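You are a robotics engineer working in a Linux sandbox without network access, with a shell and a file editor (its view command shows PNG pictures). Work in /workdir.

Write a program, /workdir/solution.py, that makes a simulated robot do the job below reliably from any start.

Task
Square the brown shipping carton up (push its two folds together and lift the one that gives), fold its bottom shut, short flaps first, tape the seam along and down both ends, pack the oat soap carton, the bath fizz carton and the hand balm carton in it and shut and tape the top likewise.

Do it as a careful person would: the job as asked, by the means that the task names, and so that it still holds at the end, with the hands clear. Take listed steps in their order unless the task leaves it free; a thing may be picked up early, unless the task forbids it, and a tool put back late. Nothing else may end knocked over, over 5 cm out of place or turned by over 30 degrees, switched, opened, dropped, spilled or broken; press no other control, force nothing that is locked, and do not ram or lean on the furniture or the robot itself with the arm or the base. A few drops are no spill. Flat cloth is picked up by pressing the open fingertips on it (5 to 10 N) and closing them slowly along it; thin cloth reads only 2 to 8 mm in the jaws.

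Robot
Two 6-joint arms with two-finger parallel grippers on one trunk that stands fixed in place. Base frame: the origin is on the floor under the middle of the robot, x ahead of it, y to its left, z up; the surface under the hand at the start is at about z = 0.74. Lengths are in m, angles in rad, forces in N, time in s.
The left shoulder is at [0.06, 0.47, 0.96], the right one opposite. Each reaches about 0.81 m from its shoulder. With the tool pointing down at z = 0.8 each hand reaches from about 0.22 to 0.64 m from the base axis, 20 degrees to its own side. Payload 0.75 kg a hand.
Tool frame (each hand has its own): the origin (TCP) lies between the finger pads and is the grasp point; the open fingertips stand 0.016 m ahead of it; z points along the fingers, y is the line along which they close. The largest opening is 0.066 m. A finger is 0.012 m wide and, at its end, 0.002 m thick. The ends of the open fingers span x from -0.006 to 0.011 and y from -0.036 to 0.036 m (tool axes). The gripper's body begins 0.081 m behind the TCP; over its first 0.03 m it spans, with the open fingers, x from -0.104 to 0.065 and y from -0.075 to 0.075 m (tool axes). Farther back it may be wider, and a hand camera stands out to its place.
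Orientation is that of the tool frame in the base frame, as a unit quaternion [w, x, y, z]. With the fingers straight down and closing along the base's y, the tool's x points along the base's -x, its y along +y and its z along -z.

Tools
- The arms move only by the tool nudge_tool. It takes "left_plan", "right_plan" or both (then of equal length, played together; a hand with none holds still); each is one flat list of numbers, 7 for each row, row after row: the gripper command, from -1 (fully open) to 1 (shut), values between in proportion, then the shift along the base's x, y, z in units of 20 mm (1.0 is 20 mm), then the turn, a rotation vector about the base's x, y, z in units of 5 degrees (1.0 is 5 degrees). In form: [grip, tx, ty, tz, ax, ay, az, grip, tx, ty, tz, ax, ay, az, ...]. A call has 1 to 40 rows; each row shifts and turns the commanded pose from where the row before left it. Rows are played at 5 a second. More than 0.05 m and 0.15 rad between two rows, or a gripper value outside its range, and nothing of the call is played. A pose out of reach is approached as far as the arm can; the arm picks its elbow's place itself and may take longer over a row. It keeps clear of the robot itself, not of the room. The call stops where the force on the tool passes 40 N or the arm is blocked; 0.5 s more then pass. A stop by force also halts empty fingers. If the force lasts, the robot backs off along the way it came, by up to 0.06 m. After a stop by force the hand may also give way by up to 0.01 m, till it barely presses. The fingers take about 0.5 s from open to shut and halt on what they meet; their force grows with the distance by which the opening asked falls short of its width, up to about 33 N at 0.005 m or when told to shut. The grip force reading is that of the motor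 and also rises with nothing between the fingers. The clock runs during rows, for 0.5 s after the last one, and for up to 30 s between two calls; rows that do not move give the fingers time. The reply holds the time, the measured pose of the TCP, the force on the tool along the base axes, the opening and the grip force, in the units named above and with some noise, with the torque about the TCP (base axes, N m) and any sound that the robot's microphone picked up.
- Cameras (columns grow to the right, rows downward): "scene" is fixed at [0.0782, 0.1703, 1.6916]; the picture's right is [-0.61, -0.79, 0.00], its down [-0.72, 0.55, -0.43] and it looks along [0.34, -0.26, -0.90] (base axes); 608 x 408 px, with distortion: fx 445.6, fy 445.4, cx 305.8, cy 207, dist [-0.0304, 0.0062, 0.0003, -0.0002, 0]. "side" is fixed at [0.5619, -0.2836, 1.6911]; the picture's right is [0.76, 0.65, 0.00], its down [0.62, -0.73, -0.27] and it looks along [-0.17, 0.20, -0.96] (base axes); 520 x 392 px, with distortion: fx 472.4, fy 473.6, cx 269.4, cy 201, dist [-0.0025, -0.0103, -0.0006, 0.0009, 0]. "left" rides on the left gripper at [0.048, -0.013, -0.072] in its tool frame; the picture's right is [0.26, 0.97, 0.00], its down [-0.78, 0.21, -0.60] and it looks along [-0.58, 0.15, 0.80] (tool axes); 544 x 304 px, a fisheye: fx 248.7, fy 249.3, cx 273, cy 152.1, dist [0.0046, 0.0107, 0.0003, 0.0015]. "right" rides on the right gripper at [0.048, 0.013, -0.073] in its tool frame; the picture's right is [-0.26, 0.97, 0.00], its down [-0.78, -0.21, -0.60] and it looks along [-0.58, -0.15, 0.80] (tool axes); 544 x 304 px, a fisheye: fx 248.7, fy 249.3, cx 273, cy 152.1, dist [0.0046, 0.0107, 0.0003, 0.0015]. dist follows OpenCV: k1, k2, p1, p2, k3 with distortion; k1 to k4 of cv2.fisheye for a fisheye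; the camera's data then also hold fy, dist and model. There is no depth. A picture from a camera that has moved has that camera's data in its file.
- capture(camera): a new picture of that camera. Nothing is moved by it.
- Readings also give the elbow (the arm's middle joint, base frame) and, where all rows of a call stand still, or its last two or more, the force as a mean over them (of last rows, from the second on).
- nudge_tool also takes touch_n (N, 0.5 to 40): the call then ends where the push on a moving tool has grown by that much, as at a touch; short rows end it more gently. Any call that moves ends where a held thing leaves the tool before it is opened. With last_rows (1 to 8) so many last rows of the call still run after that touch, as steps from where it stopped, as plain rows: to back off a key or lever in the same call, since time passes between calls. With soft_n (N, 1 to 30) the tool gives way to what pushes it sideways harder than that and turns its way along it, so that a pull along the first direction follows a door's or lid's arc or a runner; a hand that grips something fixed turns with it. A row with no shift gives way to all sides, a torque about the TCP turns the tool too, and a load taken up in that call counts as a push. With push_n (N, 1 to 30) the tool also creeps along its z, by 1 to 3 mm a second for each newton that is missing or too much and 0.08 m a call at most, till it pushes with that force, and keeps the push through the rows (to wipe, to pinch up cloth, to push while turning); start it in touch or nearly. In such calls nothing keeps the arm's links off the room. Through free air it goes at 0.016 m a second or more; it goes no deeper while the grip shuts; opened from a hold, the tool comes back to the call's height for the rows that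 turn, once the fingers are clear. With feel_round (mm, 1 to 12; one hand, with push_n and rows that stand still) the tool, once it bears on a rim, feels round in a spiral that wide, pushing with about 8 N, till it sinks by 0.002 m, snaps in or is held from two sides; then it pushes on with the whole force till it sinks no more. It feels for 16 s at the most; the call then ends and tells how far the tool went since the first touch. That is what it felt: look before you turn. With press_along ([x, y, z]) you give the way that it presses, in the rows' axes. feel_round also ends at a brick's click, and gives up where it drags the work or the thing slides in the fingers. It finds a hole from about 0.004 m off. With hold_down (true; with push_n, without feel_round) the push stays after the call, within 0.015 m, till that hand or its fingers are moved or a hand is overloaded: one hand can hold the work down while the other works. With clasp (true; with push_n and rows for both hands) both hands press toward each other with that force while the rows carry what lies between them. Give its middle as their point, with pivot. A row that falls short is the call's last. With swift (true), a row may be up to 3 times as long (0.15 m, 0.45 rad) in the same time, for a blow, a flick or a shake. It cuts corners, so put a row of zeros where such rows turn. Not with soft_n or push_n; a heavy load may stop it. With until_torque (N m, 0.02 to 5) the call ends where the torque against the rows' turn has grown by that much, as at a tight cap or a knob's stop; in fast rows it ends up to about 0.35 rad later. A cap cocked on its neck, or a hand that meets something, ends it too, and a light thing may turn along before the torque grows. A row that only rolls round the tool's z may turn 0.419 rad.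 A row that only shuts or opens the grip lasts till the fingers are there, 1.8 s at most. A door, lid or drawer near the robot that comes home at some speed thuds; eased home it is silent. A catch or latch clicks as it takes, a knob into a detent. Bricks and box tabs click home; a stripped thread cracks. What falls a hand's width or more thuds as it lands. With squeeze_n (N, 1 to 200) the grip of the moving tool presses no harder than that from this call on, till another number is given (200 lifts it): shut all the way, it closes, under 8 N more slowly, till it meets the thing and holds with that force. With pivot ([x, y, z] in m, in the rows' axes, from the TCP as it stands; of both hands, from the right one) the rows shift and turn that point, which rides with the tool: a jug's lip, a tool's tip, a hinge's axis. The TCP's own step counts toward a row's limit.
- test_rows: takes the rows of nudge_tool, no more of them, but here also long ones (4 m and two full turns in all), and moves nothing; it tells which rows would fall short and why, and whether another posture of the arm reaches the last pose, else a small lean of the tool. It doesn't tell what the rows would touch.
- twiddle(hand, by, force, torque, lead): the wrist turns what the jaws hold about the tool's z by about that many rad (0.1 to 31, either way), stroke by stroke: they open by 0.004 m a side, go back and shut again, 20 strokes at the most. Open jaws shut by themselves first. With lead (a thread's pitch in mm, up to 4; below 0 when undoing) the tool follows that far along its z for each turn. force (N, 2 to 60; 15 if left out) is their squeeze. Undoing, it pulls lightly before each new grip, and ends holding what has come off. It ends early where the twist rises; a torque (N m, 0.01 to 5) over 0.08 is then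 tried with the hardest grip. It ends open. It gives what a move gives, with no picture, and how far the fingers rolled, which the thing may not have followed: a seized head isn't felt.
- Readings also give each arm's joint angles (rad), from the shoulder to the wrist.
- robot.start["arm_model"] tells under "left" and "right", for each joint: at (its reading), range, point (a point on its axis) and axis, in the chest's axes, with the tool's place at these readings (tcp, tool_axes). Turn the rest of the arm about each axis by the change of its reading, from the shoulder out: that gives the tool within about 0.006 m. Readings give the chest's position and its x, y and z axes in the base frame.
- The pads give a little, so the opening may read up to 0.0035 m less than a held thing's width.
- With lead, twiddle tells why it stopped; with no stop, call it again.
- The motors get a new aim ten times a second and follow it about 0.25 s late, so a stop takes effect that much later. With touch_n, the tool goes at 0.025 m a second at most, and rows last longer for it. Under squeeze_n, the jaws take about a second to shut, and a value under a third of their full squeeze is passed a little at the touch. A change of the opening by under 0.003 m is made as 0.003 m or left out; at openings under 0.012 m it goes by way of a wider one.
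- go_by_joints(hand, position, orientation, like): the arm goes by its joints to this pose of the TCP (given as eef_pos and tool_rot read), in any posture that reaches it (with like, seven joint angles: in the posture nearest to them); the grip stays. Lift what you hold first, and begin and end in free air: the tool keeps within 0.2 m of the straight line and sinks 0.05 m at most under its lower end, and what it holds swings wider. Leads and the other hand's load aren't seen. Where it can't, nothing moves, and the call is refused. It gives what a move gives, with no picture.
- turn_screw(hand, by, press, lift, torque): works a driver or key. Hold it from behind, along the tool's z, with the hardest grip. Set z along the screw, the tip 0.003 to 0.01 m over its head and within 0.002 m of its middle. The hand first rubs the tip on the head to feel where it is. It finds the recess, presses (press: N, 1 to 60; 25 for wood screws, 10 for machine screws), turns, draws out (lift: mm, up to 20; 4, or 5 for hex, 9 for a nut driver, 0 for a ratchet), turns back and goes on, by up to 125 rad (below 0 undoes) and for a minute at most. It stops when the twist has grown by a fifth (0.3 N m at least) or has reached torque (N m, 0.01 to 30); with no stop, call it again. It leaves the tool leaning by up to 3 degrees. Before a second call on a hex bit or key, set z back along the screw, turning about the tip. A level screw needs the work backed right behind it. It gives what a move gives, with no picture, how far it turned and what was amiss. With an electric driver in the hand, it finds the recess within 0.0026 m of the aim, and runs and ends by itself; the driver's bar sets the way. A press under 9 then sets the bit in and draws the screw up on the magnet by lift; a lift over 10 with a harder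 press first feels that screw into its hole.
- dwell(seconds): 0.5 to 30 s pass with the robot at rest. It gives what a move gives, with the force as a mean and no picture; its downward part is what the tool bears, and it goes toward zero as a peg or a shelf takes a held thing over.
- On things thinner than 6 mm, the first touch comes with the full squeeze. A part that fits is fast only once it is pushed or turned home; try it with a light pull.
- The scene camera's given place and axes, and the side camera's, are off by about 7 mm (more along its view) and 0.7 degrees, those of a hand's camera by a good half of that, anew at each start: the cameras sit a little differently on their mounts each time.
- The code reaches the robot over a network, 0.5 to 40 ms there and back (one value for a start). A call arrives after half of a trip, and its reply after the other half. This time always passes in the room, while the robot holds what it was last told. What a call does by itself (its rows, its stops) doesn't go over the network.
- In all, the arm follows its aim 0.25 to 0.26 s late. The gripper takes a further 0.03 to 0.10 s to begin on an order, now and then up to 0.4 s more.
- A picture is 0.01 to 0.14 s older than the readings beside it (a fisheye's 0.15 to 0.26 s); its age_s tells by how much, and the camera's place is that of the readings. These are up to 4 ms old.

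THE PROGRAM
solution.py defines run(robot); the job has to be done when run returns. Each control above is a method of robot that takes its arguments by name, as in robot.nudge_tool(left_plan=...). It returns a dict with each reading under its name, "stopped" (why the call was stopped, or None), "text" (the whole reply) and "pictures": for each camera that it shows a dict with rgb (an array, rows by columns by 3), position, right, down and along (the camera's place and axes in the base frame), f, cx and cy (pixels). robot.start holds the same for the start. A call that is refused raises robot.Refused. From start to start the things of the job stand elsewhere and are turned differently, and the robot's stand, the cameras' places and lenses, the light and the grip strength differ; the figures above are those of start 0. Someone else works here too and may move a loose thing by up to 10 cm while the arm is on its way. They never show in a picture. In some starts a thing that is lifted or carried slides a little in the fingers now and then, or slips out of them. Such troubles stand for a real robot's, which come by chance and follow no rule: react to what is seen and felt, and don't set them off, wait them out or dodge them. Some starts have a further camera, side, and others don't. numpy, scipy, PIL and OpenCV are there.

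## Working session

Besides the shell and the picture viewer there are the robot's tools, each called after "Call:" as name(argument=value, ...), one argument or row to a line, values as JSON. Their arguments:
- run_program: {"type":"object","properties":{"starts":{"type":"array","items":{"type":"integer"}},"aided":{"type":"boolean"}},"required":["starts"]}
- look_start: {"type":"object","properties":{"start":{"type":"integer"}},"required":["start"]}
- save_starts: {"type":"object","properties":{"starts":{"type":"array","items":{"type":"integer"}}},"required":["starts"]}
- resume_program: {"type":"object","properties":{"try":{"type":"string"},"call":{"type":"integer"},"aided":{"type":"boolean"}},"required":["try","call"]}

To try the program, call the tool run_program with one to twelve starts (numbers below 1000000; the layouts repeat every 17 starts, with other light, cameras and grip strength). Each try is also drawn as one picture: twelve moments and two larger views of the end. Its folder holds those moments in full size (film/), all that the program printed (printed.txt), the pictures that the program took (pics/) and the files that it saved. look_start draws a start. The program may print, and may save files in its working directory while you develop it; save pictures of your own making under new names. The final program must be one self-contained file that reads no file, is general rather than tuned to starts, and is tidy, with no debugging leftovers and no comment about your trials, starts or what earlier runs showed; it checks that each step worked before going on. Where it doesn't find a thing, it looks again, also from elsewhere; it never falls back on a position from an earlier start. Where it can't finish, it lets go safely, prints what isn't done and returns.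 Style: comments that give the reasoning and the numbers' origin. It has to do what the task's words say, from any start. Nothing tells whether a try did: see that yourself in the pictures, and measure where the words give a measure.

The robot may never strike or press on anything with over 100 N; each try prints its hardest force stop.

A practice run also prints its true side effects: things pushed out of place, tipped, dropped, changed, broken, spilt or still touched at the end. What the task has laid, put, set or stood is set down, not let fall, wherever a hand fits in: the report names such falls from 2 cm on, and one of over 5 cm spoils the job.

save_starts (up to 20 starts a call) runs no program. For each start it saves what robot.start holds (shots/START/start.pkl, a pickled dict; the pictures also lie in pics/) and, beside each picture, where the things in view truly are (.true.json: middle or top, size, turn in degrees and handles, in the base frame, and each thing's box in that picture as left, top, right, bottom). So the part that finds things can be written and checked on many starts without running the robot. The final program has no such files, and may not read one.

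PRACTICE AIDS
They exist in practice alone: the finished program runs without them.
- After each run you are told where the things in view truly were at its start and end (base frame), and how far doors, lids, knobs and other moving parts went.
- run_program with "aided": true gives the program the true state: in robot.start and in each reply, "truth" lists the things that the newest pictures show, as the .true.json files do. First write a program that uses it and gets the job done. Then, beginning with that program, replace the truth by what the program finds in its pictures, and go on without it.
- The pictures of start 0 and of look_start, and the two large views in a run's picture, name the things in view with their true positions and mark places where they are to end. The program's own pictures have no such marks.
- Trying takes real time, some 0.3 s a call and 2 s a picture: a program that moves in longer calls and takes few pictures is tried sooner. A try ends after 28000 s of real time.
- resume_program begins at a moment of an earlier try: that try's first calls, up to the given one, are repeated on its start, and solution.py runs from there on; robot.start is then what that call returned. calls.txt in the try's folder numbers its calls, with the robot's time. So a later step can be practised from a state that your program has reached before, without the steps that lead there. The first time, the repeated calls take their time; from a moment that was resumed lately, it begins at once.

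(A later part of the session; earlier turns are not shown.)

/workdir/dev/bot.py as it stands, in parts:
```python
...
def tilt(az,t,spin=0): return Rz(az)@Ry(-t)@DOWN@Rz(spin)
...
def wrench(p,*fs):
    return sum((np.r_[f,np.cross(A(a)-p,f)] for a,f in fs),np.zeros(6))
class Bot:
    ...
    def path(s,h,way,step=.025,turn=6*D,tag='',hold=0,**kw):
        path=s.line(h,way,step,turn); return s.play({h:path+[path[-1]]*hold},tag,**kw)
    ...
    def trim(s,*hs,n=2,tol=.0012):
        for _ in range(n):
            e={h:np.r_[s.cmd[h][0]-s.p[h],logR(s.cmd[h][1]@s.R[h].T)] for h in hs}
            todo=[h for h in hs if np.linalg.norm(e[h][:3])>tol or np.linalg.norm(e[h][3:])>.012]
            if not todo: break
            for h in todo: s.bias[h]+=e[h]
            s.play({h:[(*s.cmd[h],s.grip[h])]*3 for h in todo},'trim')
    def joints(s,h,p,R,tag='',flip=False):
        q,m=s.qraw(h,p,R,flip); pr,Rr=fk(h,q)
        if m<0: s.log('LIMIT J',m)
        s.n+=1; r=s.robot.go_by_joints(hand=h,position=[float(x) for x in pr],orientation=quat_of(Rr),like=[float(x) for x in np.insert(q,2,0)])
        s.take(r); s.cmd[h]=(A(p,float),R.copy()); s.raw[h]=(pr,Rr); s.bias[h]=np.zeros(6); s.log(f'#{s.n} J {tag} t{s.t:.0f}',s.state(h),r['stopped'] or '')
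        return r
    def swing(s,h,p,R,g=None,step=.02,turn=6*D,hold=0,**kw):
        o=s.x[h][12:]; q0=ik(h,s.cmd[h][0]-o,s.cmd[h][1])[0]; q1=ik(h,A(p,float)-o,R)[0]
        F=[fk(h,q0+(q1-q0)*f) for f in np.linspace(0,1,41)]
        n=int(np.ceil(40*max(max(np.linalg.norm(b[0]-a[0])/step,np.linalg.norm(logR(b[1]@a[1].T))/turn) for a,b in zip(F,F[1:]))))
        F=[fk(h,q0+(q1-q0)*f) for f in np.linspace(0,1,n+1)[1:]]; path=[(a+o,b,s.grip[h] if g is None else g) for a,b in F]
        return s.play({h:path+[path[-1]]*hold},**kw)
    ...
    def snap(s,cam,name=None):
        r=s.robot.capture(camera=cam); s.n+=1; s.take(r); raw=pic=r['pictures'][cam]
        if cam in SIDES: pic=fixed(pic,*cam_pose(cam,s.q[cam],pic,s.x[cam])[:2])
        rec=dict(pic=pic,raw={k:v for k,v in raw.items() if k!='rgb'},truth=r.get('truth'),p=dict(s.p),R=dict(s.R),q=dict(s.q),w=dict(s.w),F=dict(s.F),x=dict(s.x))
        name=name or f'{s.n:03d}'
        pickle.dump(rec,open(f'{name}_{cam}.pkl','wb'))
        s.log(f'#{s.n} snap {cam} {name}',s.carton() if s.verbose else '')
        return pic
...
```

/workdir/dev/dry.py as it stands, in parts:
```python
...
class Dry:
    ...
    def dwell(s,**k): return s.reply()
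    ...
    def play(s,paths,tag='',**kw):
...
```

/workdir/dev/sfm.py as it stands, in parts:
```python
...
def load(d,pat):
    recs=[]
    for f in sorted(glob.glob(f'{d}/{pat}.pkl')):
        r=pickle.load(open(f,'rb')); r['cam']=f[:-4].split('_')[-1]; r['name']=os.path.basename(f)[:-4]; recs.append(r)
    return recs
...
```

```bash
cd /workdir && cat runs/018_start8/solution.py && grep -v ' snap ' runs/018_start8/log.txt | head -40; echo; cat runs/037_start8/log.txt | head -70
```

```text
import sys; sys.path.insert(0,'/workdir/dev')
from gun import *
def run(robot):
    b=Bot(robot,np.load('/workdir/dev/calT8.npy'))
    yaw=-76*D; o=A([.407,-.079,.74]); Rc=Rz(yaw); eu,ev=Rc[:,0],Rc[:,1]
    P=lambda u,v,z:o+Rc@A([u,v,z])
    RL=tilt(yaw,78*D); RR=tilt(yaw+np.pi,78*D); g=G(.056)
    L=lambda d:(tip(P(-.1135-d,-.01,.11),RL),RL,g); Rr=lambda d:(tip(P(.1135+d,-.01,.11),RR),RR,g)
    b.go2(L(.04),Rr(.04),hold=2); b.trim('left','right')
    b.go2(L(.004),Rr(.004),step=.008,hold=2); b.trim('left','right'); b.snap('scene','a')
    b.go2(L(-.010),Rr(-.010),step=.004,hold=2); b.snap('scene','b')
    c=P(0,0,.0785); held={h:(Rc.T@(b.cmd[h][0]-c),Rc.T@b.cmd[h][1]) for h in SIDES}
    def carry(way,**kw):
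        path={h:[] for h in SIDES}
        for (c0,R0),(c1,R1) in zip(way,way[1:]):
            v=logR(R1@R0.T); n=int(max(np.linalg.norm(c1-c0)/.012,np.linalg.norm(v)/(4*D)))+1
            for k in range(1,n+1):
                cc,RR_=c0+(c1-c0)*k/n,rv(v*k/n)@R0
                for h in SIDES: path[h].append((cc+RR_@held[h][0],RR_@held[h][1],g))
        b.play({h:v+[v[-1]]*2 for h,v in path.items()},**kw)
    up=c+.09*Z; Re=Rz(-70*D)@Rx(-90*D); e=A([.39,-.12,.74+.1255])
    carry([(c,Rc),(up,Rc)]); b.snap('scene','c')
    carry([(up,Rc),(e+.035*Z,Re)]); b.snap('scene','d'); b.trim('left','right') if 0 else 0
    carry([(e+.035*Z,Re),(e,Re)]); b.snap('scene','e')
    eu=Re[:,0]
    b.go2((b.cmd['left'][0]-.05*eu,None),(b.cmd['right'][0]+.05*eu,None),step=.006,hold=2); b.snap('scene','f'); b.snap('side','f')
    for k in b.truth:
        if k.startswith('C'): b.log(k,{a:v for a,v in b.truth[k].items() if a in('centre','pivot','now')})
    b.mark('stood')
#1  t77 l[0.353 0.084 0.853] e[-3 1 0][0 1 -1] F[-2 1 1] w56 | r[0.437 -0.248 0.852] e[-2 -2 -1][-0 0 0] F[-3 0 1] w56 
#2 trim t78 l[0.358 0.084 0.854] e[1 2 0][0 -0 0] F[-1 1 2] w56 | r[0.438 -0.246 0.853] e[-1 -1 -1][0 0 0] F[-3 -0 2] w56 
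#3 trim t79 l[0.357 0.083 0.854] e[0 0 0][-0 -0 0] F[-1 1 1] w56 
#4  t81 l[0.365 0.048 0.854] e[-0 1 0][0 -1 0] F[-2 2 1] w56 | r[0.432 -0.210 0.852] e[2 0 -1][0 -0 0] F[1 0 -0] w56 
#5 trim t82 r[0.430 -0.210 0.851] e[0 0 -2][0 0 0] F[2 -0 -1] w56 
#6 trim t83 r[0.428 -0.211 0.850] e[-1 -0 -4][0 1 -0] F[3 0 -2] w56 
#8  t85 l[0.373 0.040 0.853] e[4 6 -0][-0 -0 1] F[-5 10 5] w56 | r[0.433 -0.211 0.849] e[7 -14 -4][0 1 -2] F[3 -9 -0] w56 
#10  t88 l[0.376 0.039 0.928] e[7 5 -15][1 0 1] F[-0 5 -3] w56 | r[0.438 -0.212 0.937] e[11 -15 -6][-1 1 -3] F[4 -6 -2] w56 
#12  t93 l[0.390 0.011 0.907] e[8 7 -4][0 -1 2] F[-4 8 1] w56 | r[0.471 -0.234 0.911] e[8 -14 0][-1 -0 -3] F[-2 -7 0] w56 
#14  t95 l[0.390 0.009 0.877] e[8 6 1][-0 -0 2] F[-3 7 5] w56 | r[0.472 -0.235 0.882] e[8 -15 6][-0 -0 -3] F[-1 -5 3] w56 
#16  t97 l[0.366 0.048 0.866] e[1 -3 -9][0 0 1] F[2 -2 -3] w56 | r[0.479 -0.264 0.878] e[-1 3 3][-0 0 -1] F[-4 -0 1] w56 
C {'centre': [0.248, -0.173, 0.866]}
C right wall {'centre': [0.364, -0.249, 0.866], 'pivot': [0.293, -0.274, 0.866], 'now': 87.3}
C right bottom flap {'centre': [0.364, -0.249, 0.951], 'pivot': [0.364, -0.249, 0.913], 'now': -0.0}
C right top flap {'centre': [0.364, -0.249, 0.782], 'pivot': [0.364, -0.249, 0.82], 'now': -0.0}
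C back wall {'centre': [0.392, -0.119, 0.866], 'pivot': [0.434, -0.221, 0.866], 'now': 92.7}
C left wall {'centre': [0.276, -0.043, 0.866], 'pivot': [0.347, -0.019, 0.866], 'now': 87.3}
C back bottom flap {'centre': [0.392, -0.119, 0.955], 'pivot': [0.392, -0.119, 0.917], 'now': 0.1}
C left bottom flap {'centre': [0.276, -0.043, 0.951], 'pivot': [0.276, -0.043, 0.913], 'now': 0.0}
C back top flap {'centre': [0.392, -0.119, 0.778], 'pivot': [0.392, -0.119, 0.816], 'now': 1.2}
C left top flap {'centre': [0.276, -0.043, 0.782], 'pivot': [0.276, -0.043, 0.82], 'now': 0.0}
C front bottom flap {'centre': [0.249, -0.173, 0.955], 'pivot': [0.248, -0.173, 0.917], 'now': 0.7}
C inside {}
C front top flap {'centre': [0.283, -0.159, 0.829], 'pivot': [0.296, -0.154, 0.865], 'now': 0.5}
MARK stood call 18

#276 over t347 l[0.209 -0.051 1.014] e[0 2 2][2 2 -1] F[-0 2 -0] w0 
#277 over t355 r[0.525 -0.303 0.984] e[-0 -1 -0][-0 -0 -1] F[-6 -0 -1] w0 
#278 over t358 r[0.512 -0.244 1.011] e[2 -0 -1][0 1 -1] F[-5 0 -1] w0 
#279 down t360 l[0.221 -0.062 0.914] e[0 -2 8][1 2 -0] F[-0 -1 1] w0 | r[0.499 -0.236 0.912] e[1 0 5][1 1 -0] F[1 -0 1] w0 
#280 trim t361 l[0.223 -0.060 0.907] e[2 1 1][-0 -0 0] F[0 -1 1] w0 | r[0.497 -0.236 0.905] e[-0 0 -1][0 0 0] F[0 -0 1] w0 
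#281 trim t362 l[0.221 -0.060 0.905] e[-0 1 -2][0 0 0] F[0 0 0] w0 
#282 clasp t365 l[0.255 -0.075 0.902] e[4 3 -4][1 0 1] F[-15 11 1] w0 | r[0.461 -0.215 0.894] e[-6 3 -13][-0 2 1] F[15 -10 -2] w0 
#283 snap scene a 
   C [-12. -74. 127.] -36.0 90 F [-19.   2.   1.] [18. -0. -2.] tips [-117.    4.  151.] [110.  -2. 142.]
#284 lift t367 l[0.255 -0.073 0.909] e[4 6 -23][3 0 0] F[-13 9 -2] w0 | r[0.460 -0.215 0.915] e[-8 3 -17][-0 3 1] F[12 -8 -1] w0 
#285 snap scene a1 
   C [-15. -73. 126.] -36.0 90 F [-16.   1.  -2.] [15. -1. -1.] tips [-119.    7.  156.] [109.  -2. 163.]
#286 carry t370 l[0.315 -0.045 0.929] e[2 -1 -2][0 -0 1] F[-6 10 2] w0 | r[0.417 -0.261 0.926] e[-10 14 -5][1 1 2] F[8 -9 1] w0 
#287 snap scene a2 
   C [-15. -57. 126.] -65.0 90 F [-11.  -1.   2.] [12.  2.  1.] tips [-117.    1.  178.] [100.  -3. 175.]
#288 set t372 l[0.319 -0.048 0.930] e[6 -4 24][-2 -1 0] F[-12 25 17] w0 | r[0.424 -0.261 0.925] e[-2 14 18][2 -2 1] F[6 -14 18] w0 
#289 let t375 l[0.294 -0.014 0.892] e[-2 0 -14][2 1 -1] F[2 -3 -2] w0 | r[0.439 -0.305 0.903] e[-4 1 -3][-0 -0 0] F[-4 0 0] w0 
#290 snap scene a3 
   C [ -9. -56. 126.] -65.0 90 F [ 4.  0. -2.] [-2. -3.  0.] tips [-155.   -2.  140.] [149.  -4. 151.]
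MARK B call 290
#291 down t376 l[0.251 -0.036 0.851] e[-1 1 -1][1 0 -0] F[0 -1 0] w0 | r[0.399 -0.327 0.854] e[-0 2 3][0 -1 0] F[1 -0 2] w0 
#292 trim t378 l[0.251 -0.039 0.852] e[-2 -2 1][-0 0 -0] F[-0 -0 0] w0 | r[0.399 -0.330 0.850] e[-0 -1 -1][0 -0 0] F[0 0 1] w0 
#293 trim t379 l[0.251 -0.038 0.851] e[-1 -0 -1][-0 -0 -0] F[0 -0 0] w0 | r[0.398 -0.331 0.850] e[-1 -1 -2][-0 0 -0] F[0 -0 0] w0 
#294 clasp t382 l[0.273 -0.064 0.849] e[4 4 -2][0 -0 1] F[-6 13 2] w0 | r[0.372 -0.290 0.846] e[-10 9 -6][0 2 1] F[6 -12 -1] w0 
#295 snap scene a4 
   C [-15. -56. 126.] -68.0 90 F [-15.   0.   2.] [13.  0. -1.] tips [-120.  -45.   97.] [104. -56.  94.]
#296 roll15 t384 l[0.275 -0.062 0.861] e[14 10 -20][2 0 3] F[-5 10 -2] w0 | r[0.364 -0.292 0.875] e[-10 11 -6][0 2 2] F[7 -11 -1] w0 
#297 snap scene r15 
   C [-17. -59. 129.] -71.0 90 F [-11.   1.  -2.] [13.  1. -1.] tips [-121.  -41.  109.] [103. -64. 123.]
#298 roll30 t385 l[0.275 -0.063 0.880] e[17 10 -22][2 -0 3] F[-6 12 -3] w0 | r[0.360 -0.295 0.895] e[-12 10 -7][0 2 2] F[5 -12 -1] w0 
#299 snap scene r30 
   C [-16. -61. 129.] -72.0 90 F [-13.   1.  -3.] [13. -1. -1.] tips [-120.  -42.  128.] [103. -69. 144.]
#300 roll45 t386 l[0.273 -0.064 0.891] e[14 9 -22][1 -0 2] F[-6 12 -2] w0 | r[0.360 -0.295 0.905] e[-13 9 -8][0 3 2] F[5 -12 -2] w0 
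#301 snap scene r45 
   C [-15. -64. 130.] -72.0 90 F [-13.   1.  -2.] [13. -1. -2.] tips [-120.  -44.  139.] [103. -69. 153.]
#302 roll60 t387 l[0.273 -0.065 0.893] e[12 7 -20][1 -0 2] F[-5 11 -1] w0 | r[0.363 -0.295 0.907] e[-12 8 -6][0 2 1] F[4 -11 -0] w0 
#303 snap scene r60 
   C [-15. -63. 129.] -71.0 90 F [-12.   0.  -1.] [12. -2. -0.] tips [-119.  -44.  141.] [104. -66. 155.]
#304 roll75 t389 l[0.301 -0.055 0.897] e[10 1 -5][-0 -1 2] F[-5 10 -1] w0 | r[0.394 -0.284 0.899] e[-11 3 -3][0 2 1] F[2 -13 0] w0 
#305 snap scene r75 
   C [ -9. -32. 126.] -70.0 90 F [-11.   0.  -1.] [13. -4.  0.] tips [-115.  -15.  145.] [109. -34. 147.]
#306 roll90 t391 l[0.333 -0.039 0.885] e[10 0 5][-1 -1 2] F[-6 12 2] w0 | r[0.427 -0.267 0.876] e[-10 3 -4][0 2 1] F[3 -12 1] w0 
#307 snap scene r90 
   C [ -9.   2. 127.] -71.0 90 F [-13.   1.   2.] [12. -4.  1.] tips [-114.   21.  134.] [110.   3. 124.]
#308 let t394 l[0.305 -0.008 0.866] e[-2 0 -14][1 1 0] F[2 -3 -2] w0 | r[0.449 -0.301 0.876] e[-4 0 -4][0 1 -0] F[-3 0 1] w0 
#309 snap scene b 
   C [ -9.   2. 126.] -70.0 90 F [ 3.  1. -2.] [-1. -2.  1.] tips [-155.   10.  114.] [150.   8. 124.]
MARK lying call 309
#310 down t397 l[0.302 -0.010 0.801] e[3 1 -1][-0 -0 1] F[-0 -1 1] w0 | r[0.445 -0.304 0.801] e[-1 1 -1][-0 0 0] F[1 0 1] w0 
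#311 trim t398 l[0.297 -0.010 0.798] e[-3 2 -3][1 0 -0] F[-0 1 1] w0 | r[0.445 -0.305 0.799] e[-2 -1 -2][-0 0 -0] F[-1 0 1] w0 
#312 trim t399 l[0.297 -0.010 0.798] e[-3 2 -3][1 0 -0] F[-1 2 1] w0 | r[0.445 -0.305 0.799] e[-1 -1 -2][-0 0 -0] F[-2 -0 1] w0 
#313 clasp t403 l[0.320 -0.049 0.809] e[4 -6 8][-1 0 0] F[-1 1 0] w0 | r[0.403 -0.238 0.797] e[-27 35 -4][1 3 5] F[1 1 -1] w0 
#314 snap scene c 
   C [-43.  11. 126.] -79.0 90 F [-1. -0.  0.] [-0.  1. -1.] tips [-111.    4.   57.] [73. -5. 45.]
#315 roll20 t404 l[0.310 -0.054 0.826] e[9 -4 -1][-1 0 1] F[1 -1 -3] w0 | r[0.389 -0.245 0.822] e[-26 36 -5][1 3 6] F[2 1 -2] w0 
#316 snap scene s20 
   C [-44.  10. 126.] -79.0 90 F [ 2.  0. -3.] [ 0.  3. -2.] tips [-111.   -7.   75.] [ 72. -21.  71.]
#317 roll40 t406 l[0.296 -0.060 0.839] e[12 1 -6][0 1 1] F[0 -0 -2] w0 | r[0.375 -0.258 0.840] e[-23 33 -5][1 3 5] F[2 0 -2] w0 
#318 snap scene s40 
   C [-42.   9. 126.] -79.0 90 F [ 0.  0. -2.] [ 1.  2. -2.] tips [-113.  -22.   87.] [ 77. -39.  88.]
#319 roll60 t408 l[0.284 -0.066 0.844] e[15 2 -6][1 0 2] F[1 -1 -1] w0 | r[0.361 -0.268 0.846] e[-22 31 -3][1 3 5] F[2 1 -1] w0 
#320 snap scene s60 
   C [-40.   7. 126.] -78.0 90 F [ 1.  1. -1.] [ 1.  2. -1.] tips [-113.  -36.   92.] [ 79. -56.  95.]
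#321 roll75 t408 l[0.282 -0.069 0.846] e[15 0 -0][-0 -0 2] F[1 0 -1] w0 | r[0.358 -0.270 0.844] e[-22 30 -2][1 3 5] F[2 1 -1] w0 
#322 snap scene s75 
   C [-38.   6. 126.] -77.0 90 F [ 0.  1. -1.] [ 0.  2. -1.] tips [-111.  -39.   94.] [ 80. -60.  93.]
#323 roll90 t410 l[0.299 -0.065 0.850] e[12 -6 13][-2 -1 1] F[-0 0 1] w0 | r[0.374 -0.259 0.838] e[-27 31 2][1 2 5] F[-2 -1 1] w0 
#324 snap scene s90 
   C [-37.   5. 126.] -77.0 90 F [-0. -0.  1.] [ 0. -2.  1.] tips [-107.  -22.   98.] [ 77. -40.  87.]
#325 let t413 l[0.271 -0.027 0.826] e[1 0 -10][1 1 -0] F[2 -3 -1] w0 | r[0.416 -0.320 0.836] e[-1 0 -1][0 0 -0] F[-2 -0 0] w0 
```

```bash
cd /workdir && cat lg st fm mont.py dev/vis.py dev/gun.py; ls runs/037_start8 runs/037_start8/film; tail -30 runs/037_start8/calls.txt | cut -c1-200
```

```text
#!/bin/bash
d=$(ls -d /workdir/runs/* | sort | tail -1); cut -c1-${W:-200} $d/log.txt | ${1:-cat}
#!/bin/bash
# compact log: drop the gun state
W=${W:-170} /workdir/lg | sed 's/ gun\[.*//' | grep -v ' trim '
#!/usr/bin/env python3
# last film frames + chosen pictures -> v/m.png ; usage: fm nfilm 'pat' [scale]
import cv2,glob,sys; sys.path.insert(0,'/workdir/dev'); from edge import sheet
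d=sorted(glob.glob('/workdir/runs/*'))[-1]; f=sorted(glob.glob(d+'/film/*'))
ims=[cv2.imread(f[int(i)]) for i in sys.argv[1].split(',') if i]
if len(sys.argv)>2:
    s=sorted(glob.glob(d+'/pics/'+sys.argv[2]+'.png')); k=sys.argv[3].split(',') if len(sys.argv)>3 else range(len(s))
    ims+=[cv2.imread(s[int(i)]) for i in k]
sheet(ims,2 if len(ims)<5 else 3)
import sys,glob,pickle,cv2,numpy as np,os
# usage: mont.py run pattern [cols] [scale] ; run = number or 'last'
def rundir(r):
    if r=='last': return sorted(glob.glob('/workdir/runs/*'),key=lambda d:int(os.path.basename(d).split('_')[0]))[-1]
    return glob.glob(f'/workdir/runs/{int(r):03d}_*')[0]
if __name__=='__main__':
    d=rundir(sys.argv[1]); fs=[]
    for pat in sys.argv[2].split(','): fs+=sorted(glob.glob(f'{d}/{pat}.pkl'),key=os.path.getmtime)
    cols=int(sys.argv[3]) if len(sys.argv)>3 else 3; sc=float(sys.argv[4]) if len(sys.argv)>4 else 1
    crop=[int(x) for x in sys.argv[5].split(',')] if len(sys.argv)>5 else None
    ims=[]
    for f in fs:
        im=pickle.load(open(f,'rb'))['pic']['rgb'][...,::-1]
        if crop: im=im[crop[1]:crop[3],crop[0]:crop[2]]
        im=cv2.resize(im,None,fx=sc,fy=sc,interpolation=cv2.INTER_CUBIC if sc>1 else cv2.INTER_AREA)
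        cv2.putText(im,os.path.basename(f)[:-4],(4,16),0,.5,(0,255,255),1); ims.append(im)
    H=max(i.shape[0] for i in ims);W=max(i.shape[1] for i in ims)
    ims=[cv2.copyMakeBorder(i,0,H-i.shape[0],0,W-i.shape[1],0) for i in ims]
    while len(ims)%cols: ims.append(np.zeros_like(ims[0]))
    cv2.imwrite('/workdir/v/m.png',np.vstack([np.hstack(ims[i:i+cols]) for i in range(0,len(ims),cols)]))
from edge import *
import pickle,glob,os
def rundir(r):
    if r=='last': return sorted(glob.glob('/workdir/runs/*'))[-1]
    return glob.glob(f'/workdir/runs/{int(r):03d}_*')[0]
def rec(r,name): return pickle.load(open(f'{rundir(r)}/{name}.pkl','rb'))
def plane(pic,o,ea,eb,ra,rb,px=.0006,grid=.02,gain=1):
    """picture on the plane o+a*ea+b*eb; a to the right, b up"""
    a=np.arange(ra[0],ra[1],px); b=np.arange(rb[1],rb[0],-px)
    P=o+a[None,:,None]*ea+b[:,None,None]*eb; uv=project(pic,P).astype(np.float32)
    im=cv2.remap(pic['rgb'][...,::-1].copy(),uv[...,0],uv[...,1],cv2.INTER_CUBIC)
    if gain!=1: im=(255*(im/255.)**(1/gain)).astype(np.uint8)
    for g in np.arange(np.ceil(ra[0]/grid),ra[1]/grid)*grid:
        x=int(round((g-ra[0])/px)); cv2.putText(im,f'{g*1e3:.0f}',(x-10,12),0,.35,(0,255,255),1)
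        for k in np.arange(np.ceil(rb[0]/grid),rb[1]/grid)*grid: cv2.drawMarker(im,(x,int(round((rb[1]-k)/px))),(0,255,0),0,4)
    for k in np.arange(np.ceil(rb[0]/grid),rb[1]/grid)*grid: cv2.putText(im,f'{k*1e3:.0f}',(0,int((rb[1]-k)/px)+4),0,.35,(0,255,255),1)
    return im
from bot import *
def grasp(beta=25*D,x=-.175):
    R=A([[-np.cos(beta),0,np.sin(beta)],[0,1,0],[-np.sin(beta),0,-np.cos(beta)]])
    return tip([x,.030,-.016],R),R
def upright(s,lam):
    x=-Z*np.cos(lam)-s*np.sin(lam); y=-s*np.cos(lam)+Z*np.sin(lam); return np.column_stack([x,y,np.cross(x,y)])
def tool(o,Rg,gr): return o+Rg@gr[0],Rg@gr[1]
def gun_at(b,gr):
    Rg=b.R['right']@gr[1].T; return b.p['right']-Rg@gr[0],Rg
def drooped(gr,a=15*D):
    c=A([-.186,.03,0]); Q=Ry(-a); return c+Q@(gr[0]-c),Q@gr[1]
def grasp2(beta=3*D,x=-.188):
    R=A([[np.cos(beta),0,np.sin(beta)],[0,-1,0],[np.sin(beta),0,-np.cos(beta)]])
    return tip([x,.030,-.016],R),R
def drooped2(gr,a=54*D):
    return gr[0],Ry(-a)@gr[1]
runs/037_start8:
a1_scene.pkl
a2_scene.pkl
a3_scene.pkl
a4_scene.pkl
a_scene.pkl
b_scene.pkl
c_scene.pkl
calls.txt
d_scene.pkl
film
film.png
ident.pk
log.txt
mark_B.pk
mark_lying.pk
mark_upright.pk
pics
printed.txt
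r15_scene.pkl
r30_scene.pkl
r45_scene.pkl
r60_scene.pkl
r75_scene.pkl
r90_scene.pkl
s20_scene.pkl
s40_scene.pkl
s60_scene.pkl
s75_scene.pkl
s90_scene.pkl
solution.py

runs/037_start8/film:
00_343s.png
01_362s.png
02_367s.png
03_375s.png
04_384s.png
05_386s.png
06_389s.png
07_394s.png
08_404s.png
09_408s.png
10_410s.png
11_413s.png
297 383.7 s capture
298 385.0 s nudge_tool
299 385.1 s capture
300 386.2 s nudge_tool
301 386.2 s capture
302 387.2 s nudge_tool
303 387.2 s capture
304 388.9 s nudge_tool
305 389.0 s capture
306 390.9 s nudge_tool
307 390.9 s capture
308 394.3 s nudge_tool
309 394.3 s capture
310 397.1 s nudge_tool
311 398.2 s nudge_tool
312 399.4 s nudge_tool
313 402.7 s nudge_tool
314 402.7 s capture
315 404.5 s nudge_tool
316 404.5 s capture
317 406.0 s nudge_tool
318 406.1 s capture
319 407.5 s nudge_tool
320 407.5 s capture
321 408.5 s nudge_tool
322 408.5 s capture
323 410.0 s nudge_tool
324 410.1 s capture
325 413.4 s nudge_tool
326 413.4 s capture
```

```bash
cd /workdir && grep ' snap ' runs/018_start8/log.txt | cut -c1-200; python3 - <<'E'
import pickle,glob
for n in ['a','a1','a4','r15','r45','r90']:
    r=pickle.load(open(f'/workdir/runs/037_start8/{n}_scene.pkl','rb'))
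    print(n,[(t['name'].replace('brown shipping carton','C'),t.get('centre'),t.get('now')) for t in r['truth'] if 'wall' in t['name']])
r=pickle.load(open(f'/workdir/runs/037_start8/a_scene.pkl','rb'))
for t in r['truth']: print(t)
E
python3 mont.py 37 'a1_scene,r45_scene' 2 2.2 200,60,520,330
```

```text
#7 snap scene a C[0.407, -0.079, 0.742] y-76 t0 bB0 bT0 bW91 fB1 lB0 lT0 lW89 rB-0 rT-0 rW89 gun[0.464, -0.5, 0.769] y25 t0
#9 snap scene b C[0.411, -0.074, 0.742] y-76 t0 bB0 bT0 bW93 fB1 lB0 lT0 lW87 rB-0 rT-0 rW87
#11 snap scene c C[0.37, -0.079, 0.815] y-76 t23 bB0 bT0 bW100 fB1 fT0 lB0 lT0 lW80 rB-0 rT-0 rW80
#13 snap scene d C[0.313, -0.147, 0.94] y-71 t112 bB0 bT0 bW91 fB1 fT0 lB0 lT0 lW89 rB-0 rT-0 rW89
#15 snap scene e C[0.313, -0.148, 0.912] y-71 t111 bB0 bT5 bW91 fB1 fT0 lB0 lT0 lW89 rB-0 rT-0 rW89
#17 snap scene f C[0.248, -0.173, 0.866] y-67 t90 bB0 bT1 bW93 fB1 lB0 lT0 lW87 rB-0 rT-0 rW87 gun[0.464, -0.5, 0.769] y25 t0
#18 snap side f C[0.248, -0.173, 0.866] y-67 t90 bB0 bT1 bW93 fB1 lB0 lT0 lW87 rB-0 rT-0 rW87 gun[0.464, -0.5, 0.769] y25 t0
a [('C right wall', [0.445, -0.206, 0.866], 92.4), ('C left wall', [0.263, -0.076, 0.868], 92.4), ('C back wall', [0.396, -0.077, 0.867], 87.6)]
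a1 [('C left wall', [0.264, -0.073, 0.866], 92.4), ('C right wall', [0.444, -0.206, 0.867], 92.4), ('C back wall', [0.396, -0.076, 0.866], 87.6)]
a4 [('C right wall', [0.427, -0.244, 0.866], 92.4), ('C left wall', [0.341, -0.038, 0.866], 92.4), ('C back wall', [0.454, -0.109, 0.866], 87.6)]
r15 [('C right wall', [0.42, -0.25, 0.873], 92.4), ('C left wall', [0.345, -0.039, 0.866], 92.4), ('C back wall', [0.454, -0.116, 0.869], 87.6)]
r45 [('C right wall', [0.415, -0.256, 0.873], 92.4), ('C left wall', [0.344, -0.043, 0.866], 92.4), ('C back wall', [0.451, -0.122, 0.87], 87.6)]
r90 [('C right wall', [0.477, -0.229, 0.866], 92.4), ('C left wall', [0.403, -0.017, 0.869], 92.4), ('C back wall', [0.511, -0.095, 0.867], 87.6)]
{'name': 'brown shipping carton', 'centre': [0.312, -0.205, 0.867], 'size': [0.22, 0.101, 0.004], 'yaw': -36.0, 'tilt': 90, 'foot_top_z': [0.816, 0.918]}
{'name': 'oat soap carton', 'centre': [0.41, 0.243, 0.764], 'size': [0.086, 0.052, 0.032], 'yaw': -52.0, 'tilt': 0, 'foot_top_z': [0.748, 0.78]}
{'name': 'brown shipping carton inside', 'top': [0.357, -0.143, 0.912], 'size': [0.208, 0.138], 'yaw': -36.0}
{'name': 'bath fizz carton', 'centre': [0.484, 0.281, 0.768], 'size': [0.104, 0.048, 0.04], 'yaw': -52.0, 'tilt': 0, 'foot_top_z': [0.748, 0.788]}
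{'name': 'hand balm carton', 'centre': [0.545, 0.334, 0.765], 'size': [0.128, 0.038, 0.034], 'yaw': -52.0, 'tilt': 0, 'foot_top_z': [0.748, 0.782]}
{'name': 'brown shipping carton right wall', 'centre': [0.445, -0.206, 0.866], 'moves': 'turns', 'axis': [0.01, 0.0, 1.0], 'pivot': [0.402, -0.268, 0.866], 'now': 92.4, 'shut_open': [90.0, 0.0]}
{'name': 'brown shipping carton left wall', 'centre': [0.263, -0.076, 0.868], 'moves': 'turns', 'axis': [0.01, 0.0, 1.0], 'pivot': [0.306, -0.014, 0.868], 'now': 92.4, 'shut_open': [90.0, 0.0]}
{'name': 'brown shipping carton left bottom flap', 'centre': [0.295, -0.097, 0.914], 'handles': [[0.333, -0.093, 0.914]], 'moves': 'turns', 'axis': [0.55, 0.84, 0.0], 'pivot': [0.263, -0.076, 0.915], 'now': 90.0, 'shut_open': [90.0, 0.0]}
{'name': 'brown shipping carton right bottom flap', 'centre': [0.413, -0.185, 0.912], 'handles': [[0.375, -0.189, 0.912]], 'moves': 'turns', 'axis': [-0.55, -0.84, 0.0], 'pivot': [0.445, -0.206, 0.913], 'now': 91.4, 'shut_open': [90.0, 0.0]}
{'name': 'brown shipping carton right top flap', 'centre': [0.444, -0.206, 0.782], 'handles': [[0.444, -0.206, 0.752]], 'moves': 'turns', 'axis': [0.55, 0.84, 0.0], 'pivot': [0.445, -0.206, 0.82], 'now': -0.0, 'shut_open': [90.0, 0.0]}
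{'name': 'brown shipping carton left top flap', 'centre': [0.263, -0.075, 0.783], 'handles': [[0.262, -0.075, 0.753]], 'moves': 'turns', 'axis': [-0.55, -0.84, 0.0], 'pivot': [0.263, -0.075, 0.821], 'now': 0.0, 'shut_open': [90.0, 0.0]}
{'name': 'brown shipping carton front bottom flap', 'centre': [0.334, -0.174, 0.918], 'handles': [[0.323, -0.129, 0.918]], 'moves': 'turns', 'axis': [-0.81, 0.58, 0.01], 'pivot': [0.312, -0.205, 0.918], 'now': 90.3, 'shut_open': [90.0, 0.0]}
{'name': 'brown shipping carton back bottom flap', 'centre': [0.374, -0.108, 0.918], 'handles': [[0.386, -0.153, 0.917]], 'moves': 'turns', 'axis': [0.81, -0.58, -0.01], 'pivot': [0.396, -0.077, 0.918], 'now': 90.3, 'shut_open': [90.0, 0.0]}
{'name': 'brown shipping carton back wall', 'centre': [0.396, -0.077, 0.867], 'moves': 'turns', 'axis': [0.01, 0.0, 1.0], 'pivot': [0.484, -0.142, 0.866], 'now': 87.6, 'shut_open': [90.0, 0.0]}
{'name': 'brown shipping carton front top flap', 'centre': [0.312, -0.205, 0.778], 'handles': [[0.311, -0.204, 0.749]], 'moves': 'turns', 'axis': [0.81, -0.58, -0.01], 'pivot': [0.312, -0.205, 0.817], 'now': 0.3, 'shut_open': [90.0, 0.0]}
{'name': 'brown shipping carton back top flap', 'centre': [0.395, -0.077, 0.778], 'handles': [[0.395, -0.077, 0.749]], 'moves': 'turns', 'axis': [-0.81, 0.58, 0.01], 'pivot': [0.396, -0.076, 0.817], 'now': 0.8, 'shut_open': [90.0, 0.0]}
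```

View /workdir/v/m.png

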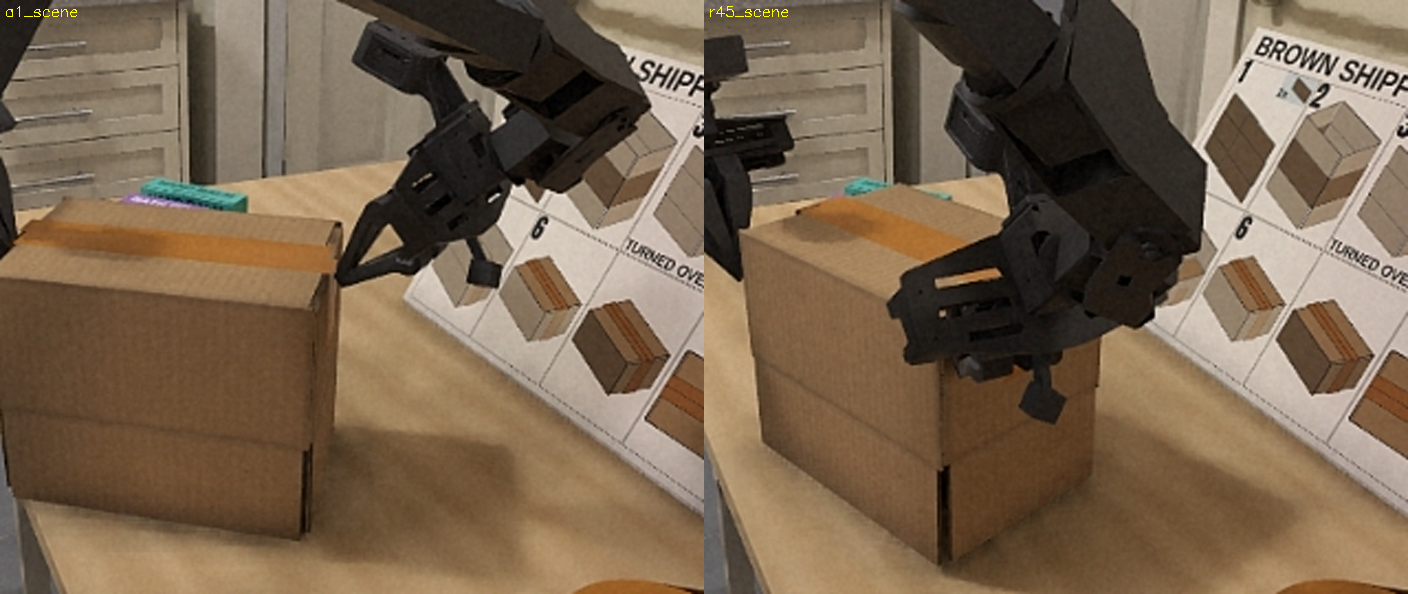

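```bash
cd /workdir && cat > solution.py <<'E'
import sys; sys.path.insert(0,'/workdir/dev')
from col import *
MARK='/workdir/runs/037_start8/mark_B.pk'
def run(robot):
    b=Bot(robot,None,MARK); b.verbose=False
    sg={'left':-1,'right':1}; b.bias={h:np.zeros(6) for h in SIDES}
    def where():
        c=b.truth['C']; Rc=Rz(c['yaw']*D); return A([*c['centre'][:2],.74])+.077*Rc[:,1],Rc
    def see(n):
        b.snap('scene',n); c=b.truth['C']
        b.log('   ',n,'C',(A(c['centre'])-o)@Rc*1e3//1,c['yaw'],c['tilt'],[(k[2],t['centre'][2]) for k,t in b.truth.items() if k in b.fresh and k in('C left wall','C right wall')],'F',*[(b.F[h]@Rc).round() for h in SIDES],'tips',*[(b.p[h]+.016*b.R[h][:,2]-o)@Rc*1e3//1 for h in SIDES])
    for k,(tl,tr,spin,w) in enumerate([(72,72,0,0),(62,45,0,0),(70,70,60,0),(72,72,0,.03)]):
        o,Rc=where(); yaw=np.arctan2(Rc[1,0],Rc[0,0])
        def row(h,z,d,f):
            R=tilt(yaw,tl*D,spin*D) if h=='left' else tilt(yaw+np.pi,tr*D,-spin*D)
            t=o+Rc@A([sg[h]*(.116+d),0,z]); p=tip(t,R); return (p,R,G(w),wrench(p,(t,-sg[h]*f*Rc[:,0])))
        def go(a,c,n,tag): b.play({h:[row(h,*(A(a)+(A(c)-A(a))*min(1,j/n))) for j in range(1,n+2)] for h in SIDES},tag)
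        if k==0:
            for h in SIDES: b.go(h,b.cmd[h][0]+.07*Z)
            for h in SIDES: b.swing(h,*row(h,.20,.03,0)[:2],g=1,tag='over')
        b.go2(row('left',.118,.03,0)[:3],row('right',.118,.03,0)[:3],hold=2,tag='at'); b.trim(*SIDES)
        go((.118,.03,0),(.118,0,0),5,'near'); go((.118,0,0),(.118,0,12),5,'clasp')
        go((.118,0,12),(.165,0,12),8,'lift'); see(f'{k}up'); b.dwell(4); see(f'{k}later')
        go((.165,0,12),(.118,0,12),8,'set'); go((.118,0,12),(.118,0,0),3,'let'); go((.118,0,0),(.118,.03,0),4,'let'); see(f'{k}end')
E
cd dev && python3 dry.py | awk 'NR<12'
```

```text
290 l: reach 172 joint 52 q5 22 dq 7 tab 186 plat 112 hh 281
291 r: reach 177 joint 51 q5 70 dq 3 tab 186 plat 231 hh 280
over l: reach 177 joint 3 q5 28 dq 10 tab 162 plat 96 hh 283
over r: reach 128 joint 27 q5 79 dq 4 tab 162 plat 259 hh 327
at l: reach 257 joint -1 q5 34 dq 4 tab 80 plat 35 | r: reach 129 joint 25 q5 94 dq 3 tab 80 plat 241 hh 335
near l: reach 227 joint -1 q5 40 dq 1 tab 80 plat 36 | r: reach 132 joint 25 q5 91 dq 1 tab 80 plat 228 hh 275
clasp l: reach 227 joint -0 q5 40 dq 0 tab 80 plat 44 | r: reach 141 joint 26 q5 91 dq 0 tab 80 plat 228 hh 275
lift l: reach 228 joint -0 q5 33 dq 1 tab 86 plat 48 | r: reach 141 joint 27 q5 92 dq 1 tab 86 plat 229 hh 275
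set l: reach 227 joint -0 q5 34 dq 1 tab 80 plat 44 | r: reach 141 joint 26 q5 91 dq 1 tab 80 plat 228 hh 275
let l: reach 227 joint -0 q5 40 dq 0 tab 80 plat 44 | r: reach 141 joint 26 q5 91 dq 0 tab 80 plat 228 hh 275
let l: reach 235 joint -1 q5 41 dq 2 tab 80 plat 35 | r: reach 129 joint 25 q5 92 dq 1 tab 80 plat 231 hh 290
```

```bash
cd /workdir && python3 - <<'E'
s=open('solution.py').read()
s=s.replace("for h in SIDES: b.swing(h,*row(h,.20,.03,0)[:2],g=1,tag='over')","b.joints('left',*row('left',.20,.03,0)[:2],flip=True); b.swing('right',*row('right',.20,.03,0)[:2],g=1,tag='over')")
open('solution.py','w').write(s)
E
cd dev && python3 dry.py | grep -E '^(at|lift)'
```

```text
at l: reach 257 joint 39 q5 34 dq 4 tab 80 plat 35 | r: reach 129 joint 25 q5 94 dq 3 tab 80 plat 241 hh 335
lift l: reach 228 joint 37 q5 33 dq 1 tab 86 plat 48 | r: reach 141 joint 27 q5 92 dq 1 tab 86 plat 229 hh 275
at l: reach 244 joint 40 q5 26 dq 3 tab 84 plat 38 | r: reach 133 joint 28 q5 77 dq 4 tab 89 plat 241 hh 316
lift l: reach 211 joint 41 q5 16 dq 1 tab 103 plat 62 | r: reach 148 joint 40 q5 75 dq 1 tab 131 plat 233 hh 256
at l: reach 245 joint 40 q5 28 dq 6 tab 76 plat 30 | r: reach 131 joint -5 q5 77 dq 354 tab 76 plat 217 hh 316
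lift l: reach 226 joint 38 q5 29 dq 1 tab 82 plat 44 | r: reach 142 joint 8 q5 90 dq 1 tab 82 plat 208 hh 270
at l: reach 255 joint 39 q5 41 dq 6 tab 76 plat 31 | r: reach 129 joint -4 q5 93 dq 355 tab 76 plat 224 hh 322
lift l: reach 228 joint 37 q5 33 dq 1 tab 86 plat 48 | r: reach 141 joint 27 q5 92 dq 1 tab 86 plat 229 hh 275
```

Call:
resume_program(
  try="037_start8",
  call=290,
  aided=true,
)

```text
start 8: the program crashed; ended at 422 s after 31 calls; force stops 0; side effects: none; picture: runs/038_start8/film.png
truly, at the start (base frame, m): brown shipping carton middle [0.401, -0.083, 0.742], turned -76.0 degrees; oat soap carton middle [0.41, 0.243, 0.764], turned -52.0 degrees; brown shipping carton inside top [0.358, -0.094, 0.818], turned -76.0 degrees; bath fizz carton middle [0.484, 0.281, 0.768], turned -52.0 degrees; hand balm carton middle [0.545, 0.334, 0.765], turned -52.0 degrees; green work board middle [0.48, 0.284, 0.744], turned -52.0 degrees; brown shipping carton left bottom flap middle [0.31, -0.069, 0.748], turned to 0.0 degrees (shut 90.0, open 0.0); brown shipping carton front bottom flap middle [0.315, -0.104, 0.742], turned to 0.0 degrees (shut 90.0, open 0.0); brown shipping carton left wall middle [0.392, -0.049, 0.748], turned to 2.0 degrees (shut 90.0, open 0.0); brown shipping carton left top flap middle [0.475, -0.028, 0.748], turned to 0.0 degrees (shut 90.0, open 0.0); brown shipping carton back bottom flap middle [0.351, -0.25, 0.751], turned to 0.0 degrees (shut 90.0, open 0.0); brown shipping carton front top flap middle [0.487, -0.062, 0.742], turned to 0.0 degrees (shut 90.0, open 0.0); brown shipping carton back wall middle [0.437, -0.228, 0.751], turned to 178.0 degrees (shut 90.0, open 0.0); brown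 shipping carton right bottom flap middle [0.363, -0.283, 0.744], turned to -0.0 degrees (shut 90.0, open 0.0); brown shipping carton right wall middle [0.446, -0.263, 0.744], turned to 2.0 degrees (shut 90.0, open 0.0); brown shipping carton back top flap middle [0.523, -0.207, 0.751], turned to 0.0 degrees (shut 90.0, open 0.0)
truly, at the end (base frame, m): brown shipping carton middle [0.32, -0.171, 0.866], turned -72.0 degrees; oat soap carton middle [0.41, 0.243, 0.764], turned -52.0 degrees; brown shipping carton inside top [0.393, -0.147, 0.911], turned -72.0 degrees; bath fizz carton middle [0.484, 0.281, 0.768], turned -52.0 degrees; hand balm carton middle [0.545, 0.334, 0.765], turned -52.0 degrees; brown shipping carton right wall middle [0.428, -0.25, 0.866], turned to 92.4 degrees (shut 90.0, open 0.0); brown shipping carton left wall middle [0.357, -0.038, 0.866], turned to 92.4 degrees (shut 90.0, open 0.0); brown shipping carton left bottom flap middle [0.371, -0.073, 0.913], turned to 89.9 degrees (shut 90.0, open 0.0); brown shipping carton right bottom flap middle [0.414, -0.215, 0.912], turned to 91.2 degrees (shut 90.0, open 0.0); brown shipping carton right top flap middle [0.427, -0.25, 0.782], turned to -0.0 degrees (shut 90.0, open 0.0); brown shipping carton left top flap middle [0.357, -0.038, 0.782], turned to 0.0 degrees (shut 90.0, open 0.0); brown shipping carton back bottom flap middle [0.428, -0.129, 0.917], turned to 90.2 degrees (shut 90.0, open 0.0); brown shipping carton front bottom flap middle [0.357, -0.159, 0.917], turned to 90.2 degrees (shut 90.0, open 0.0); brown shipping carton back wall middle [0.464, -0.117, 0.866], turned to 87.6 degrees (shut 90.0, open 0.0); brown shipping carton front top flap middle [0.32, -0.171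, 0.778], turned to -0.6 degrees (shut 90.0, open 0.0); brown shipping carton back top flap middle [0.464, -0.117, 0.778], turned to 1.0 degrees (shut 90.0, open 0.0)
truly, parts that move: brown shipping carton left bottom flap turns from 90 (shut) to 0 (open) degrees: 0 at the start, 0 to 100 on the way, 89.9 at the end; brown shipping carton front bottom flap turns from 90 (shut) to 0 (open) degrees: 0 at the start, 0 to 90.3 on the way, 90.2 at the end; brown shipping carton left wall turns from 90 (shut) to 0 (open) degrees: 2 at the start, 2 to 92.4 on the way, 92.4 at the end; brown shipping carton left top flap turns from 90 (shut) to 0 (open) degrees: 0 at the start, 0 to 0 on the way, 0 at the end; brown shipping carton back bottom flap turns from 90 (shut) to 0 (open) degrees: 0 at the start, 0 to 90.3 on the way, 90.2 at the end; brown shipping carton front top flap turns from 90 (shut) to 0 (open) degrees: 0 at the start, -1.1 to 0.3 on the way, -0.6 at the end; brown shipping carton back wall turns from 90 (shut) to 0 (open) degrees: 178 at the start, 87.6 to 178 on the way, 87.6 at the end; brown shipping carton right bottom flap turns from 90 (shut) to 0 (open) degrees: -0 at the start, -0 to 91.4 on the way, 91.2 at the end
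Traceback (most recent call last):
  File "solution.py", line 21, in run
    b.go2(row('left',.118,.03,0)[:3],row('right',.118,.03,0)[:3],hold=2,tag='at'); b.trim(*SIDES)
                                                                                   ~~~~~~^^^^^^^^
  File "/workdir/dev/bot.py", line 91, in trim
    s.play({h:[(*s.cmd[h],s.grip[h])]*3 for h in todo},'trim')
    ~~~~~~^^^^^^^^^^^^^^^^^^^^^^^^^^^^^^^^^^^^^^^^^^^^^^^^^^^^
  File "/workdir/dev/bot.py", line 59, in play
    r=s.robot.nudge_tool(**plan,**kw); s.n+=1
Refused: row 1 steps farther than a row can; nothing moved
```

```bash
cd /workdir && W=220 ./lg | grep -v -E ' snap | trim '
```

```text
#291  t376 l[0.296 -0.013 0.966] e[-0 1 -11][3 2 -0] F[-0 -1 -2] w0 
#292  t377 r[0.441 -0.304 0.970] e[-2 2 -7][1 1 -0] F[-1 0 -2] w0 
#293 J  t379 l[0.319 0.000 0.941] e[1 1 -4][1 0 0] F[1 -1 1] w0 
#294 over t381 r[0.452 -0.291 0.946] e[-3 2 1][1 1 -0] F[-3 -1 -0] w0 
#295 at t383 l[0.315 0.002 0.858] e[-3 2 -5][1 1 -0] F[-0 0 1] w0 | r[0.453 -0.291 0.868] e[-2 2 5][1 1 0] F[-2 0 1] w0 
#298 near t387 l[0.334 -0.026 0.864] e[3 2 1][0 -0 0] F[-1 2 1] w0 | r[0.443 -0.268 0.853] e[0 -3 -10][-0 1 -0] F[2 -1 -2] w0 
#299 clasp t388 l[0.333 -0.029 0.865] e[1 -1 2][-0 -0 -0] F[-7 12 1] w0 | r[0.439 -0.262 0.854] e[-3 4 -9][-0 1 1] F[7 -10 -2] w0 
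#300 lift t391 l[0.335 -0.028 0.898] e[4 -0 -12][1 0 0] F[-4 10 -4] w0 | r[0.441 -0.261 0.899] e[-1 4 -11][-0 1 0] F[8 -11 -2] w0 
    0up C [ -6. -75. 126.] -68.0 90 [('r', 0.866), ('l', 0.866)] F [-10.   0.  -4.] [13.  2. -2.] tips [-115.    3.  152.] [111.   0. 153.]
    0later C [ -6. -75. 126.] -68.0 90 [('r', 0.866), ('l', 0.866)] F [-11.   0.  -2.] [13.  2. -2.] tips [-114.    2.  154.] [112.   0. 154.]
#304 set t398 l[0.335 -0.029 0.868] e[3 -2 5][-1 -0 0] F[-6 12 3] w0 | r[0.440 -0.263 0.863] e[-2 2 0][0 0 0] F[3 -10 1] w0 
#305 let t399 l[0.334 -0.029 0.865] e[3 -1 2][-0 -0 0] F[-1 1 1] w0 | r[0.442 -0.265 0.861] e[0 0 -2][-0 -0 -0] F[-2 0 1] w0 
#306 let t401 l[0.320 -0.003 0.856] e[1 -2 -7][1 1 0] F[1 -2 -2] w0 | r[0.456 -0.292 0.861] e[1 0 -2][-0 -0 -0] F[-3 0 1] w0 
    0end C [ -5. -75. 126.] -68.0 90 [('r', 0.866), ('l', 0.866)] F [ 2.  0. -2.] [-1. -2.  1.] tips [-144.    0.  110.] [146.   0. 116.]
#308 at t403 l[0.326 0.005 0.853] e[-2 2 -12][1 1 -0] F[-0 -0 -2] w0 | r[0.449 -0.293 0.860] e[2 -2 -9][-0 0 -0] F[3 0 -1] w0 
#310 near t405 l[0.345 -0.025 0.878] e[5 -0 12][-1 -1 0] F[-2 2 -0] w0 | r[0.436 -0.264 0.869] e[-1 -1 -1][-0 0 0] F[3 1 -1] w0 
#311 clasp t407 l[0.344 -0.026 0.879] e[5 -2 13][-1 -1 0] F[-6 14 2] w0 | r[0.434 -0.263 0.870] e[-2 1 0][-0 0 -0] F[7 -14 -2] w0 
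#312 lift t410 l[0.344 -0.024 0.908] e[4 0 -4][0 0 0] F[-4 12 -2] w0 | r[0.433 -0.262 0.914] e[-3 1 -3][-0 1 -1] F[4 -12 -2] w0 
    1up C [ -8. -72. 126.] -72.0 90 [('r', 0.866), ('l', 0.866)] F [-13.   1.  -2.] [12. -1. -2.] tips [-115.    3.  160.] [113.  -3. 162.]
    1later C [ -7. -73. 126.] -72.0 90 [('r', 0.866), ('l', 0.866)] F [-14.   1.  -2.] [13. -0. -2.] tips [-114.    4.  163.] [113.  -3. 163.]
#316 set t416 l[0.346 -0.029 0.884] e[7 -5 19][-2 -1 0] F[-6 14 1] w0 | r[0.437 -0.265 0.878] e[1 -2 9][-0 -1 0] F[6 -15 1] w0 
#317 let t418 l[0.347 -0.028 0.883] e[7 -4 17][-2 -1 0] F[1 -0 2] w0 | r[0.437 -0.265 0.877] e[1 -2 8][-0 -1 -0] F[-0 -1 2] w0 
#318 let t419 l[0.331 -0.002 0.870] e[3 -5 5][-0 -0 -0] F[1 -3 -2] w0 | r[0.444 -0.289 0.877] e[-3 2 7][-0 -1 -0] F[-3 1 0] w0 
    1end C [ -2. -74. 126.] -72.0 90 [('r', 0.866), ('l', 0.866)] F [ 3. -0. -2.] [-2. -2.  0.] tips [-141.    0.  122.] [143.  -3. 125.]
LIMIT ('right', np.float64(0.176), array([-0.01,  0.59,  1.77,  1.08,  1.42,  3.07]))
#320 at t422 l[0.344 0.000 0.881] e[1 -6 18][-5 14 8] F[-0 0 1] w0 | r[0.444 -0.294 0.875] e[0 0 0][0 0 0] F[-1 -0 1] w0  right hand out of reach, approached as far as the arm can: row 8 (row 8: joint 6 at its end (1 is 
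```

```bash
cd /workdir && sed -i 's/enumerate(\[.*\]):/enumerate([(78,78,0,.056),(72,72,0,.03),(62,45,0,.04),(72,72,0,.008)]):/' solution.py && cd dev && python3 dry.py | grep -E '^(at|lift)'
```

```text
at l: reach 260 joint 36 q5 44 dq 4 tab 71 plat 26 | r: reach 125 joint 21 q5 99 dq 3 tab 71 plat 240 hh 340
lift l: reach 231 joint 34 q5 43 dq 1 tab 77 plat 40 | r: reach 137 joint 24 q5 96 dq 1 tab 77 plat 228 hh 280
at l: reach 257 joint 39 q5 44 dq 0 tab 80 plat 35 | r: reach 129 joint 25 q5 94 dq 0 tab 80 plat 241 hh 335
lift l: reach 228 joint 37 q5 33 dq 1 tab 86 plat 48 | r: reach 141 joint 27 q5 92 dq 1 tab 86 plat 229 hh 275
at l: reach 244 joint 40 q5 26 dq 3 tab 84 plat 38 | r: reach 133 joint 28 q5 77 dq 4 tab 89 plat 241 hh 316
lift l: reach 211 joint 41 q5 16 dq 1 tab 103 plat 62 | r: reach 148 joint 40 q5 75 dq 1 tab 131 plat 232 hh 256
at l: reach 247 joint 39 q5 30 dq 3 tab 80 plat 35 | r: reach 129 joint 25 q5 80 dq 4 tab 80 plat 241 hh 320
lift l: reach 228 joint 37 q5 33 dq 1 tab 86 plat 48 | r: reach 141 joint 27 q5 92 dq 1 tab 86 plat 229 hh 275
```

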